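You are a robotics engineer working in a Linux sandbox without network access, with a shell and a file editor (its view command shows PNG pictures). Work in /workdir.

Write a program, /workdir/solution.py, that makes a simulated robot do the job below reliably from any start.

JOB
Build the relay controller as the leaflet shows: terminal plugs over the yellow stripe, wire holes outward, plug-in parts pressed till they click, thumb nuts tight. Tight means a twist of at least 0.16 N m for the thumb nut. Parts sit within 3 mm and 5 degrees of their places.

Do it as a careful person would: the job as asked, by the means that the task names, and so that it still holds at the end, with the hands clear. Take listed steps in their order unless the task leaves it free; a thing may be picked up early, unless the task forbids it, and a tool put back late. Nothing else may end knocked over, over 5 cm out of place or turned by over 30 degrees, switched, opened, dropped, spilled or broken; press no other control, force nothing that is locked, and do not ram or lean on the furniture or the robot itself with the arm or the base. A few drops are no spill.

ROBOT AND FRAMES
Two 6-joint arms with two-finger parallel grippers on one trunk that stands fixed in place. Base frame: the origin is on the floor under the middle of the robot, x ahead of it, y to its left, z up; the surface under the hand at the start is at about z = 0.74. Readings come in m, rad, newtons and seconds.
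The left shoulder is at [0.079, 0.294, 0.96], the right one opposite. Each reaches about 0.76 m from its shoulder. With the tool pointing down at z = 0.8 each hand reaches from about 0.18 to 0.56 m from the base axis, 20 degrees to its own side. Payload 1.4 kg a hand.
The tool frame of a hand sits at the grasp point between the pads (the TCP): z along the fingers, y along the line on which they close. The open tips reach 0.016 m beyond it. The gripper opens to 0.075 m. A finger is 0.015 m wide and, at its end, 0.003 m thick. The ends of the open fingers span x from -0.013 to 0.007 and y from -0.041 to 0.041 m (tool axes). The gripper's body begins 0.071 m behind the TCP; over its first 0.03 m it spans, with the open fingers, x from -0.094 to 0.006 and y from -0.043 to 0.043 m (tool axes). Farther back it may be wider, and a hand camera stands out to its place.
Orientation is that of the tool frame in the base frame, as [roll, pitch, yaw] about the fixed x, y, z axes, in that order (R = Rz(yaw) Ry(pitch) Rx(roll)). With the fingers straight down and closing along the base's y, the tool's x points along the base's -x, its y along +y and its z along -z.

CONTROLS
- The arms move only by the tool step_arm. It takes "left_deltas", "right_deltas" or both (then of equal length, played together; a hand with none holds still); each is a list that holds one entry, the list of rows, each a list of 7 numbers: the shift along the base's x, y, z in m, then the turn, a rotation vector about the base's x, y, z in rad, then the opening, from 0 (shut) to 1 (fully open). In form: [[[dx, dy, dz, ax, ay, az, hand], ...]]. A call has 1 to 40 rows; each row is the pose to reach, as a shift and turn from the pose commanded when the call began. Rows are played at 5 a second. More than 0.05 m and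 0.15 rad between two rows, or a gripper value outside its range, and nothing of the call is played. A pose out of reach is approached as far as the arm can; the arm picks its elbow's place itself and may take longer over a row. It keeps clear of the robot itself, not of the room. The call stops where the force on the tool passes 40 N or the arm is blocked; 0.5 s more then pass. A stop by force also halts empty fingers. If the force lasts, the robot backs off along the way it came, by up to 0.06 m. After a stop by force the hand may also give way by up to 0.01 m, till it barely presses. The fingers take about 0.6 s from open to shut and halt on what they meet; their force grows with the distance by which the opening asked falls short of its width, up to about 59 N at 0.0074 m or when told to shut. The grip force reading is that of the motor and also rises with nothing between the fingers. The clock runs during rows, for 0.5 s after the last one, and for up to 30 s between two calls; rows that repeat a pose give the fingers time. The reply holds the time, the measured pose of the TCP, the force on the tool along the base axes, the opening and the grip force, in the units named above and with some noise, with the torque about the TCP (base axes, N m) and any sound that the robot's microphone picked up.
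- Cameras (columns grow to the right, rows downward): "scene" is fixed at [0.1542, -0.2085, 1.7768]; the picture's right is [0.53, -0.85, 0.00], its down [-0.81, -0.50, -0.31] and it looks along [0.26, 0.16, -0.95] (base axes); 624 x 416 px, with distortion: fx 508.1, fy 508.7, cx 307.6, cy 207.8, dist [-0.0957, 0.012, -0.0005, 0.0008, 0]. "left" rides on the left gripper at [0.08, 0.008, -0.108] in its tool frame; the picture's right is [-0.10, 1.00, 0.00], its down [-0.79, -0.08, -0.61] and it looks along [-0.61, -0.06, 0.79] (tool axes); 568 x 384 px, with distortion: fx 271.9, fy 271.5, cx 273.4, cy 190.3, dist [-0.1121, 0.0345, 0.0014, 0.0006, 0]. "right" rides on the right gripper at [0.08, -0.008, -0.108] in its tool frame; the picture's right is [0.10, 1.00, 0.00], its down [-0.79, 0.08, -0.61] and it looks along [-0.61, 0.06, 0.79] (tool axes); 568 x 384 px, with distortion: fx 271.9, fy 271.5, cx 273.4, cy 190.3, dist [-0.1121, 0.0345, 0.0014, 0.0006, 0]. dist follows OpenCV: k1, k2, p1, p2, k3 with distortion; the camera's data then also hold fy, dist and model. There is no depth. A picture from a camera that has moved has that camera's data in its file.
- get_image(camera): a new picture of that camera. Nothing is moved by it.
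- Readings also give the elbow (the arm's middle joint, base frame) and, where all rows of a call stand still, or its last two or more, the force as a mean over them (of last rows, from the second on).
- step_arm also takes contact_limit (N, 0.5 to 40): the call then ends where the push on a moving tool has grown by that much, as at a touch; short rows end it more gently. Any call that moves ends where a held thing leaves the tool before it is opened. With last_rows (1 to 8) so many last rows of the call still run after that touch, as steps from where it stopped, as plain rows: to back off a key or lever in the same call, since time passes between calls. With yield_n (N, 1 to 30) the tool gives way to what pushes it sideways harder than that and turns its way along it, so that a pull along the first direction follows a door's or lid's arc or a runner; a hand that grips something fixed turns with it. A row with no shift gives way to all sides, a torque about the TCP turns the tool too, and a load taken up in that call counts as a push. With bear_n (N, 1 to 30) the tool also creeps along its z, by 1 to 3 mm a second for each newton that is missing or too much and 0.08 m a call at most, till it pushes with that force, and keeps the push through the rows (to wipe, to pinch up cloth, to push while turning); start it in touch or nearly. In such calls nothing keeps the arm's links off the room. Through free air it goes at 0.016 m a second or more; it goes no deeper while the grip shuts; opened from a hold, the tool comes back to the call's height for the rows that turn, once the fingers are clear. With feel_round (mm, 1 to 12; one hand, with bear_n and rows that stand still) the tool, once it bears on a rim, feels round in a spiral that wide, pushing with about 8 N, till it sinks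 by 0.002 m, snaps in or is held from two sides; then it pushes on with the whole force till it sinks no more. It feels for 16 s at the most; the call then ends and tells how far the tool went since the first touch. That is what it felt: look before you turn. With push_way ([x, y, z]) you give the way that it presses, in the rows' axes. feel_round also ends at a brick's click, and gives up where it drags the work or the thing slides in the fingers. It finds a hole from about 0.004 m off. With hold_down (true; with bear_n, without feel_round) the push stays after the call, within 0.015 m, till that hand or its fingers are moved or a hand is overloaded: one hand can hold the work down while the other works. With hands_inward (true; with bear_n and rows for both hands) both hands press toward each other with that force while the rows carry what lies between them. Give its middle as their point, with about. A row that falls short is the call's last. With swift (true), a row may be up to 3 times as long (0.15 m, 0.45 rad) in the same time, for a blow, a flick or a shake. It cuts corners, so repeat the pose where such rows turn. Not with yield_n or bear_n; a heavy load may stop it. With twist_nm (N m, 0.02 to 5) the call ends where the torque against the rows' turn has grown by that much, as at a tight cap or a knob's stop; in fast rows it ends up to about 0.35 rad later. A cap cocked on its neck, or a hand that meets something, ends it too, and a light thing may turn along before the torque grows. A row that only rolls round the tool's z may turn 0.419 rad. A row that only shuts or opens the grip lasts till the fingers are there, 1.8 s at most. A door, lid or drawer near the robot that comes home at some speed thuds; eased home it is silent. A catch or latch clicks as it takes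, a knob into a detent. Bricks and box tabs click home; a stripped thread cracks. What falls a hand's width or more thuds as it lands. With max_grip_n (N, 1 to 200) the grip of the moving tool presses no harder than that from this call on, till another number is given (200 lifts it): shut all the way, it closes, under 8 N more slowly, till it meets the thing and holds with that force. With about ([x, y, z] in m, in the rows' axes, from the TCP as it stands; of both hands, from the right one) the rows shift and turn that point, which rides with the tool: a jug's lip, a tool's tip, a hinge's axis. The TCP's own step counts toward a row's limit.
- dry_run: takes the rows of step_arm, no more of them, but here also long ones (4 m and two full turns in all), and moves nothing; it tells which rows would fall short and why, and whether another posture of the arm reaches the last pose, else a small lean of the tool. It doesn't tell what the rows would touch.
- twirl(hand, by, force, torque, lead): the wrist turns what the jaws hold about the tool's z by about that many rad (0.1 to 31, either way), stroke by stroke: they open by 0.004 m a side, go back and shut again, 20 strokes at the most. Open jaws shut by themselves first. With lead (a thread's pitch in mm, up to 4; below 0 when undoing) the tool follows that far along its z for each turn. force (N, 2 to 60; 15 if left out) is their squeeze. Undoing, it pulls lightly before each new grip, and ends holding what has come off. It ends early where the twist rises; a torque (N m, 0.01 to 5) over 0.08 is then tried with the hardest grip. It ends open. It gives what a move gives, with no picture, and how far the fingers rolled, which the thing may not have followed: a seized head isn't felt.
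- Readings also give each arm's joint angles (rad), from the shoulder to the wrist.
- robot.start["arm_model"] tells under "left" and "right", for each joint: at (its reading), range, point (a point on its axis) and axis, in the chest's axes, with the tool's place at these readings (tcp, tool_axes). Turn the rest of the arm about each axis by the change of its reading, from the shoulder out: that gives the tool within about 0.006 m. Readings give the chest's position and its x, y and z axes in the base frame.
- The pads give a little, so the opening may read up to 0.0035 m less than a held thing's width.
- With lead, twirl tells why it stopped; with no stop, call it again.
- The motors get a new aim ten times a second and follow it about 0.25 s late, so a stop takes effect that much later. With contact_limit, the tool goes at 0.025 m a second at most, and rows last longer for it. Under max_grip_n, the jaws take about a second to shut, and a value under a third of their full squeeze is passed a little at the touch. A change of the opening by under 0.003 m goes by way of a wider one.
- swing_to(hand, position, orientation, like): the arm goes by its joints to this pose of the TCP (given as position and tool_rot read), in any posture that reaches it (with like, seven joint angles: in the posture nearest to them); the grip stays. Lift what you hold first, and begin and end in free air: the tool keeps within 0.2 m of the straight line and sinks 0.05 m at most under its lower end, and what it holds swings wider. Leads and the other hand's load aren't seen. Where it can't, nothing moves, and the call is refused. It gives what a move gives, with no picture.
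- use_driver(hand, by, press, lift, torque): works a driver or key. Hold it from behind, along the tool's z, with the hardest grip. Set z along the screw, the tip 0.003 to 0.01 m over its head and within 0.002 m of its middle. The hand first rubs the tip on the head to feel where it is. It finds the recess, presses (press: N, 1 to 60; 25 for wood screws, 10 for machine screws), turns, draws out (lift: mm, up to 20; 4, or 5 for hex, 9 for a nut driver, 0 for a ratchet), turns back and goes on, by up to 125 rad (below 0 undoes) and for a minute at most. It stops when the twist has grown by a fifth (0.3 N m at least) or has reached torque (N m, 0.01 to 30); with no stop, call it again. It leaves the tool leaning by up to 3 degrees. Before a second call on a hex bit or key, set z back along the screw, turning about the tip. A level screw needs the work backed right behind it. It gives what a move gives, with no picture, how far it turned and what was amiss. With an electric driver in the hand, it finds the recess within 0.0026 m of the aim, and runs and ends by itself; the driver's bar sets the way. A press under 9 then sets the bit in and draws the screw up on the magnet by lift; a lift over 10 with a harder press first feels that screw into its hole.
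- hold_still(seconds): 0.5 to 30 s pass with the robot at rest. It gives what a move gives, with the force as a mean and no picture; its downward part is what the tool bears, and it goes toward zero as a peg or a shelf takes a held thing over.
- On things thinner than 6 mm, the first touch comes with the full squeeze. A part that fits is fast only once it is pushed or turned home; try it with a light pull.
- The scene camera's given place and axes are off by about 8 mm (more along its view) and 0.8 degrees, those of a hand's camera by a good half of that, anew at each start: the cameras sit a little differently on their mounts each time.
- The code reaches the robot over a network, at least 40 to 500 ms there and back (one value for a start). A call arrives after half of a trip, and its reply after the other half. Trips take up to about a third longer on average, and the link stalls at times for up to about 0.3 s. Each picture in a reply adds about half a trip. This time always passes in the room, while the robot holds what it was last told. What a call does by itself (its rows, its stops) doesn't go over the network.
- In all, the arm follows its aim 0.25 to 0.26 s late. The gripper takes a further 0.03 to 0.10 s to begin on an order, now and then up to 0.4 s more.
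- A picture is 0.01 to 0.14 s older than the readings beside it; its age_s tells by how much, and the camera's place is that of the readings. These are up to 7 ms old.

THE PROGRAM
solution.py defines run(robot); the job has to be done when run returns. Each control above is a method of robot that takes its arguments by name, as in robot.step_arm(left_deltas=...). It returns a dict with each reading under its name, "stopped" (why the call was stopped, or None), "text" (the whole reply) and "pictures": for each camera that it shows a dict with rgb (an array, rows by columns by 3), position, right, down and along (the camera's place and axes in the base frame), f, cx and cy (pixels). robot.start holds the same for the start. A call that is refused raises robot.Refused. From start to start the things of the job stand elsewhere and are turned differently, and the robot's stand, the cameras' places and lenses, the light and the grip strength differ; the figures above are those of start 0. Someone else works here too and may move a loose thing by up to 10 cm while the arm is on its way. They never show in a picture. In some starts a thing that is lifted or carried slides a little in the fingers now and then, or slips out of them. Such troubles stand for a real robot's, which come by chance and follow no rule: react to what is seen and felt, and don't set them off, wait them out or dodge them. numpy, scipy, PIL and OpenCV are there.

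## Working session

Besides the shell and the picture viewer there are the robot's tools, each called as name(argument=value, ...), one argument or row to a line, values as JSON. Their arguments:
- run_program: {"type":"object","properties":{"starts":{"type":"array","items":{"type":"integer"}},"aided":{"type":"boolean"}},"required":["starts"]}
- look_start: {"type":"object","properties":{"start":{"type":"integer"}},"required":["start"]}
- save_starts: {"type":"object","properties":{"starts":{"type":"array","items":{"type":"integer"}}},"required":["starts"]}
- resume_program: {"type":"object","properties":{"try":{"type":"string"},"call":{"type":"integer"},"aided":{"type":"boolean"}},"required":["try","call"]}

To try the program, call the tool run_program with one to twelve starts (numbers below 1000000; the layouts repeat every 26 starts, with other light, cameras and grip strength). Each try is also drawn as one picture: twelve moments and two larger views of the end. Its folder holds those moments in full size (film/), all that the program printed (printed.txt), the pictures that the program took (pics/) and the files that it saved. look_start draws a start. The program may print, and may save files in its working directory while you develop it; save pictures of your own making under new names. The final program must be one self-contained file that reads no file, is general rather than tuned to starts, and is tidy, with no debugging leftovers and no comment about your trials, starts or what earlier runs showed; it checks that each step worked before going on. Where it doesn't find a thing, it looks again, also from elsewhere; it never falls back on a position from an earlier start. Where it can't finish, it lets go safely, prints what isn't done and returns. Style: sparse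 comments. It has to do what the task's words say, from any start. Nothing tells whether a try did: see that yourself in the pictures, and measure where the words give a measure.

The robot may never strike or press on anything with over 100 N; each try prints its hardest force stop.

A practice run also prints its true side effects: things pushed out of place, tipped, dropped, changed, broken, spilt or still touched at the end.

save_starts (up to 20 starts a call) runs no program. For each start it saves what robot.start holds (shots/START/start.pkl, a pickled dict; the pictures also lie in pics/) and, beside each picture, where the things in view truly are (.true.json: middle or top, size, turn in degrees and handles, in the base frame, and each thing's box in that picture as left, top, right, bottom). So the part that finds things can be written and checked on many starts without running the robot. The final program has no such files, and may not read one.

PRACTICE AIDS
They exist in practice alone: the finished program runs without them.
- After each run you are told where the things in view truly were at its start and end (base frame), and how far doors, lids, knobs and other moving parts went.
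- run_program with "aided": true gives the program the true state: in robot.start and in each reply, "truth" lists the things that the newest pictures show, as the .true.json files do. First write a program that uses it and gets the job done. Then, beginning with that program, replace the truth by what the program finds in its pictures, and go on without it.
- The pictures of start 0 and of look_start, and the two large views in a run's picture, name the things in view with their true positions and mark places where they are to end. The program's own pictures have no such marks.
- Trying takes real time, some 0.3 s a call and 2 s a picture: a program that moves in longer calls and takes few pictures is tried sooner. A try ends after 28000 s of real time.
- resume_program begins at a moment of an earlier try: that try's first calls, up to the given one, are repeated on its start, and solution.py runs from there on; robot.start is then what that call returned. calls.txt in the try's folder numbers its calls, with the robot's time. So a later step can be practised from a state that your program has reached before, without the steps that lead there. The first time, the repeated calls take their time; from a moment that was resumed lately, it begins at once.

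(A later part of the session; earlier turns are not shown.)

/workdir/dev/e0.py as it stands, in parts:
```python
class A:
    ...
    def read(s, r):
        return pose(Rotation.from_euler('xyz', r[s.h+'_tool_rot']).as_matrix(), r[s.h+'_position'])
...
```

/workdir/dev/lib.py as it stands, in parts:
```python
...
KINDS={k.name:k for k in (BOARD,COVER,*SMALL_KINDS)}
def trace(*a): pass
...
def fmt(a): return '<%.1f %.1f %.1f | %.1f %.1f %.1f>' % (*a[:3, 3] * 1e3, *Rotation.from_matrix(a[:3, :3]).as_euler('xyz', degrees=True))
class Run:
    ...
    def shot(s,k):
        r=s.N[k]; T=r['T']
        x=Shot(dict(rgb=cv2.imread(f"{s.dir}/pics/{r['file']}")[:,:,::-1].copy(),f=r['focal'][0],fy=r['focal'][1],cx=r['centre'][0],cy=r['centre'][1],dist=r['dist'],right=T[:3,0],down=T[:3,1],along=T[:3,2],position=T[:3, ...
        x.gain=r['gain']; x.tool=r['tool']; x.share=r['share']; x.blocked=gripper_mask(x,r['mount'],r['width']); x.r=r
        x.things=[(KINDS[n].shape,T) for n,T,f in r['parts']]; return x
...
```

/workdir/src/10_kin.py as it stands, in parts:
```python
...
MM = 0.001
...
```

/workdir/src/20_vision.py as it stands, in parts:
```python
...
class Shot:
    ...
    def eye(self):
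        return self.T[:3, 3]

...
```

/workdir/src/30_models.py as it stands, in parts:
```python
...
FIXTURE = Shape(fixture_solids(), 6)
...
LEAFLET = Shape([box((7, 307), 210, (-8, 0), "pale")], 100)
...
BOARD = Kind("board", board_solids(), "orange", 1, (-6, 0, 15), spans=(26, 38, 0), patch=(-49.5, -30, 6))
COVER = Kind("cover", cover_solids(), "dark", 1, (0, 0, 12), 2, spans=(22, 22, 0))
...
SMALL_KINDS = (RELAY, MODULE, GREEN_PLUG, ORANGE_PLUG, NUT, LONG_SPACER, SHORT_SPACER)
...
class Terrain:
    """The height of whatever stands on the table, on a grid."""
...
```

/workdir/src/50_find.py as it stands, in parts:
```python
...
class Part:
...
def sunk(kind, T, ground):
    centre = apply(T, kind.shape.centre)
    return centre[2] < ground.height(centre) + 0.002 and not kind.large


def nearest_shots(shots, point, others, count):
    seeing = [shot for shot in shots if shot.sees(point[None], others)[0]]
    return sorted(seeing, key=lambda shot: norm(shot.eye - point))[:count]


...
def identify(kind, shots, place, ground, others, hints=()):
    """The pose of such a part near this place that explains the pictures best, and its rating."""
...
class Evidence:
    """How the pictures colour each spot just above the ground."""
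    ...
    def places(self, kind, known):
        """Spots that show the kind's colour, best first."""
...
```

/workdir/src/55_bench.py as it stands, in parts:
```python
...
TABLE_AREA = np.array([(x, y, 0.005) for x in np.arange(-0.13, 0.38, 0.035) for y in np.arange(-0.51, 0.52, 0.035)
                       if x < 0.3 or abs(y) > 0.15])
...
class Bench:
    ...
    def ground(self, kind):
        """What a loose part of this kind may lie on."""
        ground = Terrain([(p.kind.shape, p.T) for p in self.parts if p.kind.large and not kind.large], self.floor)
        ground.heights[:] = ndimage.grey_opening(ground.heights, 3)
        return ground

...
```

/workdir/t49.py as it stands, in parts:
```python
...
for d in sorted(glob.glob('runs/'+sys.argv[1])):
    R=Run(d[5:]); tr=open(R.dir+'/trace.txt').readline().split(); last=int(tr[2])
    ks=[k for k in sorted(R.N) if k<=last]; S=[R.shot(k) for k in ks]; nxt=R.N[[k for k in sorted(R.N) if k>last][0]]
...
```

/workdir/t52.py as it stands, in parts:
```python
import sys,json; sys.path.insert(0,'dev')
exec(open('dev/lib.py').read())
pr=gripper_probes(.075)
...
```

View /workdir/v/a.png

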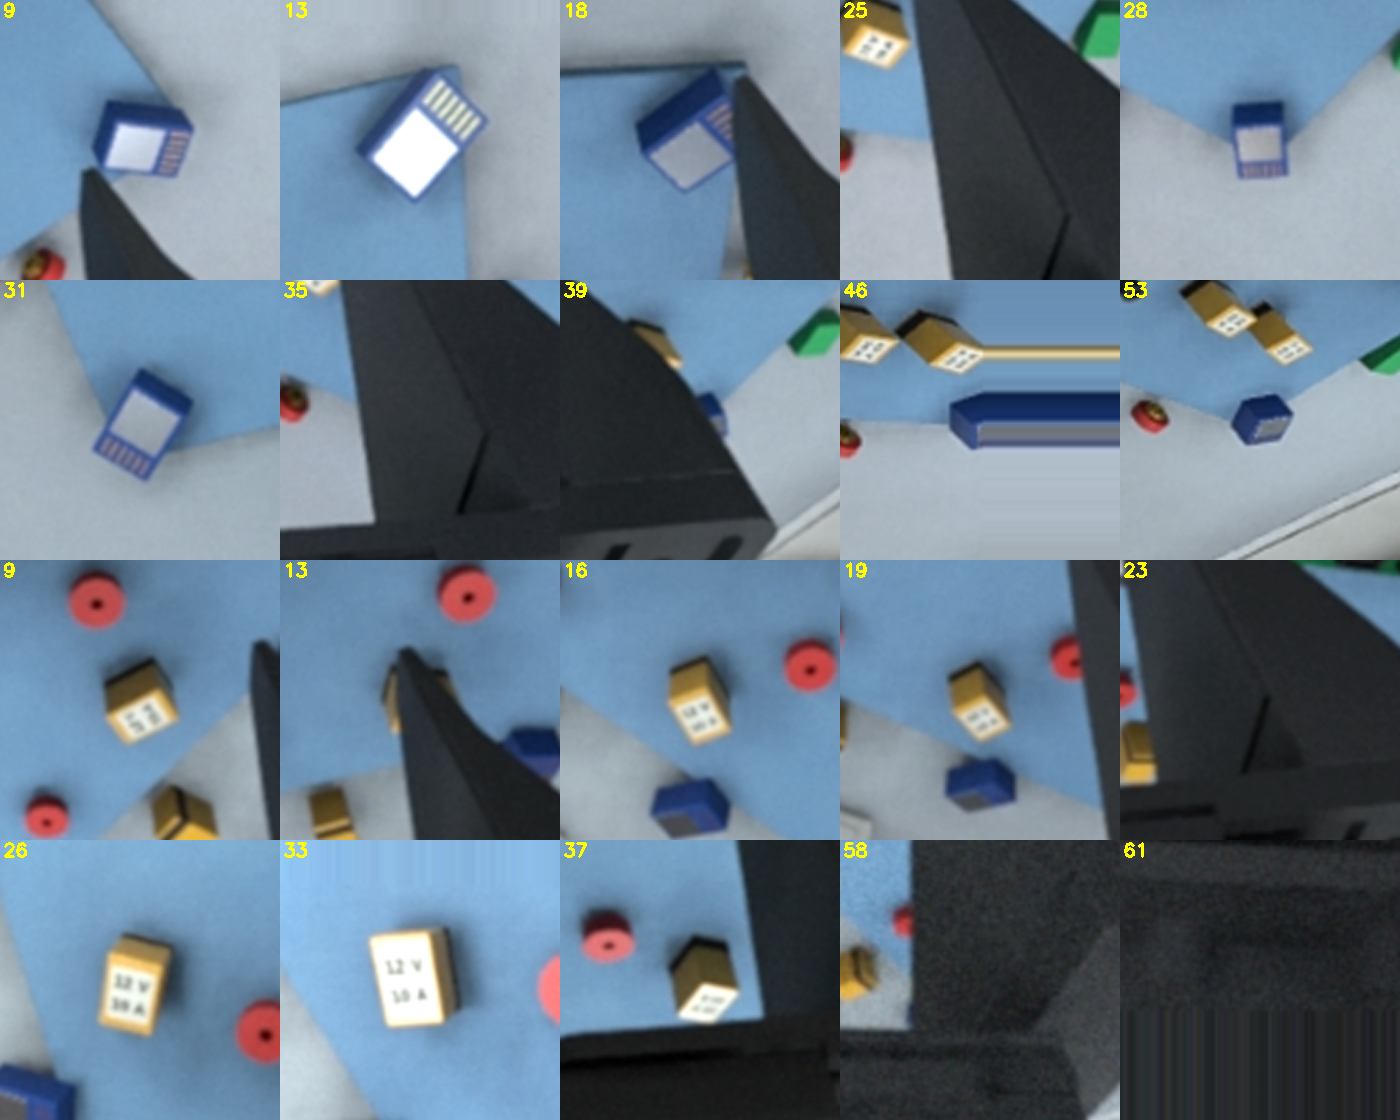

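```bash
cd /workdir; cat > t46.py <<'E'
import sys,time; sys.path.insert(0,'dev')
exec(open('dev/lib.py').read())
R=Run(sys.argv[1]); tr=open(R.dir+'/trace.txt').readline().split(); last=int(tr[2]); kind=KINDS[sys.argv[2]]
ks=[k for k in sorted(R.N) if k<=last]; S=[R.shot(k) for k in ks]; nxt=R.N[[k for k in sorted(R.N) if k>last][0]]
order=[BOARD,COVER,*SMALL_KINDS]
parts=[Part(KINDS[n],T) for n,T,f in nxt['parts'] if order.index(KINDS[n])<order.index(kind)]
floor=Terrain([(FIXTURE,np.eye(4))]); ground=Terrain([(p.kind.shape,p.T) for p in parts if p.kind.large],floor)
ground.heights[:] = ndimage.grey_opening(ground.heights, 3)
known=[(FIXTURE,np.eye(4)),*[(p.kind.shape,p.T) for p in parts]]
ev=Evidence(S,TABLE_AREA.min(0)-.02,TABLE_AREA.max(0)+.02,floor,nxt['leaflet'])
for p in ev.places(kind,known)[:10]:
    t=time.time(); T,r=identify(kind,S,p,ground,known+[(LEAFLET,nxt['leaflet'])]); print(p*1e3,fmt(T),round(r,2),sunk(kind,T,ground))
for a in sys.argv[3:]:
    p=np.array(eval(a))*MM; T,r=identify(kind,S,p,ground,known+[(LEAFLET,nxt['leaflet'])]); print('given',p*1e3,fmt(T),round(r,2),sunk(kind,T,ground))
    print([(k,round(s.share,2)) for k,s in zip(ks,S) if any(s is x for x in nearest_shots(S,p,[],5))])
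E
python t46.py 020_start157 'processor module' 186,370,10; python t46.py 020_start164 relay 155,203,10; grep -A75 "==== orange" runs/020_start175/trace.txt | grep -v "press \(17\|24\)" | cut -c1-170 | awk 'NR<52 || NR>105' | head -90
```

```text
[170.   370.    10.01] <182.9 372.4 0.0 | -0.0 0.0 100.1> 0.16 False
given [186. 370.  10.] <185.7 371.6 0.0 | -0.0 -0.0 39.9> 0.52 False
[(9, np.float64(0.6)), (13, np.float64(0.56)), (18, np.float64(0.34)), (28, np.float64(0.43)), (31, np.float64(0.27))]
[226. -30.   2.] <228.0 -29.6 -8.0 | -0.0 -0.0 151.6> 0.4 False
[242. 150.   2.] <230.3 148.3 22.0 | 180.0 0.0 2.4> 0.41 False
[154.   198.    10.01] <156.8 202.4 0.0 | 0.0 -0.0 -173.6> 0.16 False
[322. -98.   2.] <326.5 -86.5 13.4 | -14.1 -74.9 92.2> 0.09 False
[-54.   218.    10.01] <-53.5 231.1 21.8 | 53.0 -83.5 15.4> 0.01 False
given [155. 203.  10.] <155.3 203.3 0.0 | 0.0 -0.0 -114.0> 0.35 False
[(9, np.float64(0.5)), (16, np.float64(0.42)), (26, np.float64(0.21)), (33, np.float64(0.25)), (37, np.float64(0.12))]
 369  546.6 412 ==== orange plug left 4.086 0.007 <227.0 94.2 -8.0 | -0.0 -0.0 38.3> <223.8 98.3 16.4 | 180.0 35.0 128.3>
 372  552.6 415 track 0.724 1.117 [-0.5 0.7 -0.6 -0.0 0.0 1.6]
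 373  555.1 415 down [-1.6 -0.6 -2.6]
 374  555.1 417 track 0.737 1.013 [0.1 0.1 -0.3 -0.0 0.0 -0.5]
 374  555.1 417 miss [-0.5 -0.0 -2.5]
 375  557.0 417 miss [-0.2 -0.7 -1.7]
 378  561.9 417 gripped 14.300 14.800
 379  561.9 423 sense 0.748 0.547 True [-9.0 -0.9 5.1 -0.0 -0.6 -0.1] <230.8 86.4 -8.0 | -0.6 0.3 39.6>
 379  561.9 423 goal <-49.5 -30.0 21.6 | 0.0 0.0 0.0> 1.886 <114.0 0.0 0.0 | 0.0 0.0 45.0> 5.473
 382  566.0 426 sense 0.620 0.567 False [-0.2 -0.0 -0.1 -0.0 -0.6 0.0] <-50.4 -30.9 48.3 | -0.8 -0.2 0.2>
 384  569.2 428 sense 0.607 0.533 False [-0.3 0.0 -0.1 0.0 -0.9 0.0] <-52.1 -30.2 35.2 | -1.0 0.2 -0.3>
 384  569.2 428 over [-2.6 -0.2 7.2 -1.0 0.2 -0.3]
 385  572.0 428 dive 0 [0.0 0.0] [0.0 0.0] [0.2 -1.5 -4.3]
 386  575.0 428 press 10 [0.6 -1.8 2.8 -0.4 -0.2 -0.1] 
 387  575.0 431 sense 0.600 0.561 False [0.0 -0.1 0.1 -0.0 -0.3 -0.0] <-49.1 -30.9 24.4 | -0.7 -0.1 0.1>
 389  578.7 433 sense 0.581 0.593 False [-0.0 -0.1 -0.0 -0.0 -0.1 -0.0] <-49.3 -31.0 24.4 | -0.8 -0.2 0.1>
 391  582.7 435 sense 0.551 0.614 False [0.0 -0.0 -0.0 -0.0 0.1 -0.0] <-49.5 -30.4 24.4 | -0.5 -0.1 0.2>
 392  587.3 435 press 30 [0.8 0.2 2.7 -0.3 -0.3 0.3] 
 393  587.3 437 sense 0.558 0.644 False [0.0 -0.1 0.0 -0.0 0.1 -0.0] <-49.8 -30.0 24.4 | -0.3 -0.2 0.3>
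 395  589.1 440 sense 0.602 0.568 False [-0.0 0.1 -0.1 0.0 0.1 0.0] <-52.5 -26.9 31.3 | 0.5 0.4 0.3>
 396  592.3 440 over [-1.7 2.0 5.5 0.4 0.3 0.0]
 397  594.3 440 dive 1 [0.0 0.5] [0.1 -1.0] [0.0 -0.0 -4.9]
 398  597.3 440 press 10 [-0.5 -0.5 1.6 -0.1 -0.2 -0.2] 
 399  597.3 444 sense 0.560 0.649 False [0.1 -0.2 0.1 -0.0 0.0 -0.1] <-50.0 -29.9 24.5 | -0.2 -0.2 -0.1>
 401  600.9 446 sense 0.564 0.637 False [0.0 -0.1 0.0 -0.0 0.0 -0.0] <-50.2 -29.7 24.4 | -0.1 -0.2 -0.0>
 403  604.9 448 sense 0.541 0.620 False [-0.1 0.1 -0.1 -0.0 -0.1 -0.0] <-50.3 -29.4 24.5 | -0.1 -0.3 0.0>
 404  609.5 448 press 30 [-0.1 0.7 2.9 0.1 -0.5 0.1] 
 405  609.5 450 sense 0.493 0.692 False [0.0 0.0 0.0 -0.0 0.1 -0.0] <-50.5 -28.4 24.4 | 0.2 -0.4 0.1>
 407  611.3 452 sense 0.586 0.609 False [0.0 0.2 0.0 0.0 -0.1 0.0] <-53.2 -26.3 30.4 | 0.9 0.2 -0.0>
 408  614.5 452 over [-0.7 1.0 6.2 0.2 0.2 0.1]
 409  616.5 452 dive 2 [0.0 1.5] [0.2 -1.2] [-0.3 1.3 -5.0]
 410  619.5 452 press 10 [-1.1 0.2 2.4 -0.2 -0.4 -0.4] 
 411  619.5 456 sense 0.529 0.619 False [-0.1 -0.1 -0.0 -0.0 -0.2 -0.0] <-50.1 -28.7 24.6 | -0.5 -0.3 -0.1>
 413  623.1 459 sense 0.521 0.666 False [-0.0 -0.0 -0.0 -0.0 0.0 -0.0] <-50.3 -28.3 24.6 | -0.5 -0.4 -0.1>
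 415  627.2 461 sense 0.527 0.673 False [0.0 -0.1 -0.0 -0.0 0.1 -0.0] <-50.6 -28.2 24.7 | -0.2 -0.5 -0.1>
 416  631.8 461 press 30 [-1.0 1.4 2.8 0.0 -0.7 0.0] 
 417  631.8 463 sense 0.514 0.657 False [0.1 0.0 0.1 -0.0 0.4 -0.0] <-51.0 -27.6 24.5 | 0.3 -0.6 0.1>
 419  633.6 465 sense 0.569 0.621 False [-0.0 0.1 0.1 0.0 -0.3 0.0] <-54.1 -24.7 30.5 | 0.8 -0.0 -0.0>
 420  637.0 465 over [-0.8 -0.2 7.5 0.2 0.1 -0.0]
 421  639.0 465 dive 3 [2.0 0.5] [0.1 -1.3] [2.2 1.0 -5.0]
 422  642.0 465 press 10 [1.2 0.5 1.9 -0.1 -0.1 -0.0] 
 423  642.0 469 sense 0.507 0.561 False [-0.1 0.1 -0.1 0.0 0.1 0.0] <-48.5 -29.2 24.5 | -0.2 -0.2 -0.1>
 425  645.7 471 sense 0.496 0.638 False [-0.0 0.1 -0.0 0.0 -0.0 0.0] <-48.5 -28.5 24.7 | -0.1 -0.2 -0.0>
 427  649.7 473 sense 0.464 0.646 False [0.0 0.0 -0.0 0.0 0.2 0.0] <-48.7 -27.6 24.6 | 0.2 -0.3 -0.0>
 428  654.3 473 press 30 [0.8 2.5 2.8 0.4 -0.5 -0.0] 
 429  654.3 475 sense 0.478 0.630 False [0.0 -0.1 0.1 0.0 -0.1 0.0] <-49.1 -27.9 24.4 | 0.3 -0.5 -0.0>
 431  656.1 478 sense 0.554 0.690 False [0.1 0.0 0.1 0.0 0.0 0.0] <-52.9 -24.6 30.0 | 1.2 0.3 -0.1>
 432  659.3 478 over [-0.4 2.3 6.1 0.3 0.3 0.3]
 433  661.3 478 dive 4 [-2.0 -0.5] [0.1 -1.1] [-2.9 -1.0 -5.0]
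 434  664.4 478 press 10 [-2.1 -0.7 2.1 -0.1 -0.2 -0.1] 
 435  664.4 482 sense 0.530 0.644 False [-0.1 -0.1 -0.1 -0.0 0.0 -0.0] <-51.8 -30.3 24.6 | -0.2 -0.2 0.0>
 576  908.4 627 press 10 [0.9 0.1 0.0 -0.4 -0.2 0.1] heard: snap
 585  919.4 638 check relay 0.646
 585  919.4 638 check relay 0.672
 585  919.4 638 check relay 0.767
 585  919.4 638 check orange plug 0.000
 585  919.4 638 check orange plug 0.666
 585  919.4 638 check green plug 0.000
 585  919.4 638 check green plug 0.611
 585  919.4 638 check processor module 0.000
 585  919.4 638 check processor module 0.593
 594  935.0 647 inspect long spacer 2 1.174 1.412 <107.2 -231.9 0.0 | -0.0 -0.0 -35.1>
 594  935.0 647 ==== long spacer right 0.169 0.011 <107.2 -231.9 0.0 | -0.0 -0.0 -35.1> <107.2 -231.9 34.0 | 180.0 0.0 84.9>
 597  942.7 650 track 0.751 1.124 [0.0 0.1 0.2 0.0 0.0 0.0]
 598  945.2 650 down [0.5 -1.7 -0.5]
 599  945.2 652 track 0.785 1.083 [-0.1 0.2 0.4 0.0 0.0 -0.0]
 599  945.2 652 miss [-0.4 -1.9 0.4]
 603  952.2 652 gripped 11.200 12.800
 604  952.2 658 sense 0.802 0.960 True [2.0 -0.1 0.3 -0.1 -0.6 -0.0] <105.6 -231.2 0.0 | -0.6 -0.3 -35.2>
 604  952.2 658 goal <-52.5 -80.0 18.6 | 0.0 0.0 15.0> 0.091 <114.0 -224.0 0.0 | 0.0 -0.0 120.0> 4.316
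 607  956.9 661 sense 0.689 0.954 False [-0.1 -0.0 -0.2 -0.0 -0.2 0.0] <-53.8 -82.1 83.6 | -0.0 0.4 14.5>
 609  960.1 663 sense 0.695 0.976 False [-0.0 -0.0 0.0 -0.0 -0.1 -0.0] <-52.8 -80.5 73.7 | -0.1 -0.0 15.0>
 609  960.1 663 over [-0.3 -0.5 6.7 -0.1 -0.1 -0.0]
 610  962.8 663 dive 0 [0.0 0.0] [0.0 0.0] [-0.2 -0.2 -9.2]
 611  964.4 663 lowered [-0.7 0.3 16.9 -0.2 0.3 0.1]
 612  965.8 663 lowered [-0.1 -0.6 -0.4 0.2 0.1 -0.1]
 613  965.8 667 sense 0.621 0.727 False [0.1 0.0 0.1 -0.0 0.3 0.0] <-53.3 -80.3 18.6 | 0.4 0.2 15.0>
 614  968.0 667 stays 0.204 [-1.8 1.3 3.4] [-10.5 -3.4 3.0] 11.200 
 624  983.0 678 inspect long spacer 2 1.225 1.521 <219.7 -298.8 -8.0 | 0.0 -0.0 153.4>
 624  983.0 678 ==== long spacer right 1.543 0.011 <219.7 -298.8 -8.0 | 0.0 -0.0 153.4> <216.7 -298.2 25.5 | 180.0 20.0 168.4>
 627  988.3 681 track 0.661 1.047 [-0.1 0.3 0.2 -0.0 0.0 0.0]
 628  990.9 681 down [-1.2 -0.0 -1.5]
 629  990.9 683 track 0.489 1.037 [0.1 2.1 -0.1 -0.0 -0.0 -0.0]
 629  990.9 683 miss [-0.5 -0.1 -1.6]
 633  998.1 683 gripped 11.700 12.800
 634  998.1 688 sense 0.622 0.806 True [-0.8 -0.1 -0.2 -0.0 0.5 0.0] <219.2 -298.9 -8.0 | 0.1 -0.5 153.3>
 634  998.1 688 goal <52.5 -80.0 18.6 | 0.0 0.0 -165.0> 0.733 <-22.0 152.0 0.0 | 0.0 0.0 -135.0> 4.591
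```

```bash
cd /workdir; awk '$1>=488 && $1<=545' runs/020_start175/trace.txt | cut -c1-170 | head -40; cat t32.py; python t32.py 020_start175 417,423,426,437,450,463
```

```text
 488  764.9 536 press 30 [-0.2 2.9 3.0 -0.4 -0.4 -0.2] 
 489  764.9 538 sense 0.459 0.633 False [-0.0 -0.0 -0.0 -0.0 0.0 -0.0] <-50.1 -26.6 24.7 | -0.3 -0.3 -0.1>
 492  768.5 541 sense 0.508 0.582 False [0.1 0.1 0.4 -0.0 -0.9 -0.0] <114.1 -0.8 26.0 | -1.0 0.2 45.1>
 493  771.5 541 set [0.3 -2.4 -2.2 -0.1 -0.2 -0.0]
 502  783.6 552 inspect orange plug 2 1.162 0.248 <109.7 3.4 0.0 | 0.0 0.0 45.7>
 502  783.6 552 ==== orange plug right 0.481 0.011 <109.7 3.4 0.0 | 0.0 0.0 45.7> <109.7 3.4 26.0 | 180.0 0.0 -44.3>
 508  796.1 558 track 0.618 1.220 [-0.2 0.3 -0.4 0.0 -0.0 -0.6]
 509  798.5 558 down [0.4 1.1 -0.5]
 510  798.5 560 track 0.570 1.266 [-0.3 0.2 -0.8 0.0 -0.0 0.2]
 510  798.5 560 miss [0.0 2.1 -1.2]
 514  806.0 560 gripped 13.900 14.800
 515  806.0 565 sense 0.601 0.668 True [2.3 -0.2 -0.7 0.0 -0.6 -0.1] <107.6 1.4 0.0 | 0.7 0.2 45.2>
 515  806.0 565 goal <-49.5 -30.0 21.6 | 0.0 0.0 0.0> 0.123 <90.0 -328.0 0.0 | 0.0 0.0 165.0> 4.275
 518  810.1 568 sense 0.612 0.817 False [-0.1 0.1 0.4 0.0 -0.3 -0.0] <-50.4 -31.1 47.1 | 0.5 -0.1 -0.2>
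 520  813.4 571 sense 0.625 0.765 False [-0.1 -0.0 -0.2 0.0 -0.3 0.0] <-51.0 -31.2 35.3 | 0.3 0.0 -0.1>
 520  813.4 571 over [-1.5 -1.2 7.3 0.3 0.0 -0.1]
 521  816.1 571 dive 0 [0.0 0.0] [0.0 0.0] [1.4 0.8 -5.5]
 522  819.1 571 press 10 [1.9 0.7 0.5 0.3 -0.5 0.0] heard: snap
 533  836.1 584 inspect green plug 2 1.187 0.167 <62.2 386.7 0.0 | 0.0 0.0 -160.6>
 533  836.1 584 ==== green plug left 0.341 0.011 <62.2 386.7 0.0 | 0.0 0.0 -160.6> <62.4 386.0 26.0 | -180.0 5.0 -70.6>
 536  839.5 587 track 0.807 1.270 [0.0 0.2 -0.4 -0.0 0.0 0.5]
 537  841.9 587 down [1.6 1.2 0.4]
 538  841.9 589 track 0.805 1.258 [-0.1 0.2 -0.6 0.0 0.0 0.0]
 538  841.9 589 miss [0.3 0.7 0.4]
 542  848.8 589 gripped 13.900 14.800
 543  848.8 594 sense 0.821 0.786 True [1.7 0.0 -1.1 -0.0 -0.0 0.0] <61.4 386.6 0.0 | -0.1 -0.3 -160.2>
 543  848.8 594 goal <-49.5 28.0 21.6 | 0.0 0.0 0.0> 0.223 <-22.0 248.0 0.0 | -0.0 -0.0 150.0> 4.333
import cv2,sys,glob,numpy as np
d=sys.argv[1]; ims=[]
for k in sys.argv[2].split(','):
    f=glob.glob(f'runs/{d}/pics/{int(k):03d}_*.png')[0]; im=cv2.imread(f)
    if len(sys.argv)>3:
        x0,y0,x1,y1=map(int,sys.argv[3].split(',')); im=im[y0:y1,x0:x1]
    s=850/im.shape[1]; im=cv2.resize(im,None,fx=s,fy=s,interpolation=cv2.INTER_CUBIC); im=np.uint8(255*(im/255)**.75)
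    cv2.putText(im,k,(5,20),0,.7,(0,255,255),2); ims.append(im)
if len(ims)%2 and len(ims)>1: ims.append(0*ims[0])
cv2.imwrite('v/a.png',np.vstack([np.hstack(ims[i:i+2]) for i in range(0,len(ims),2)]))
```

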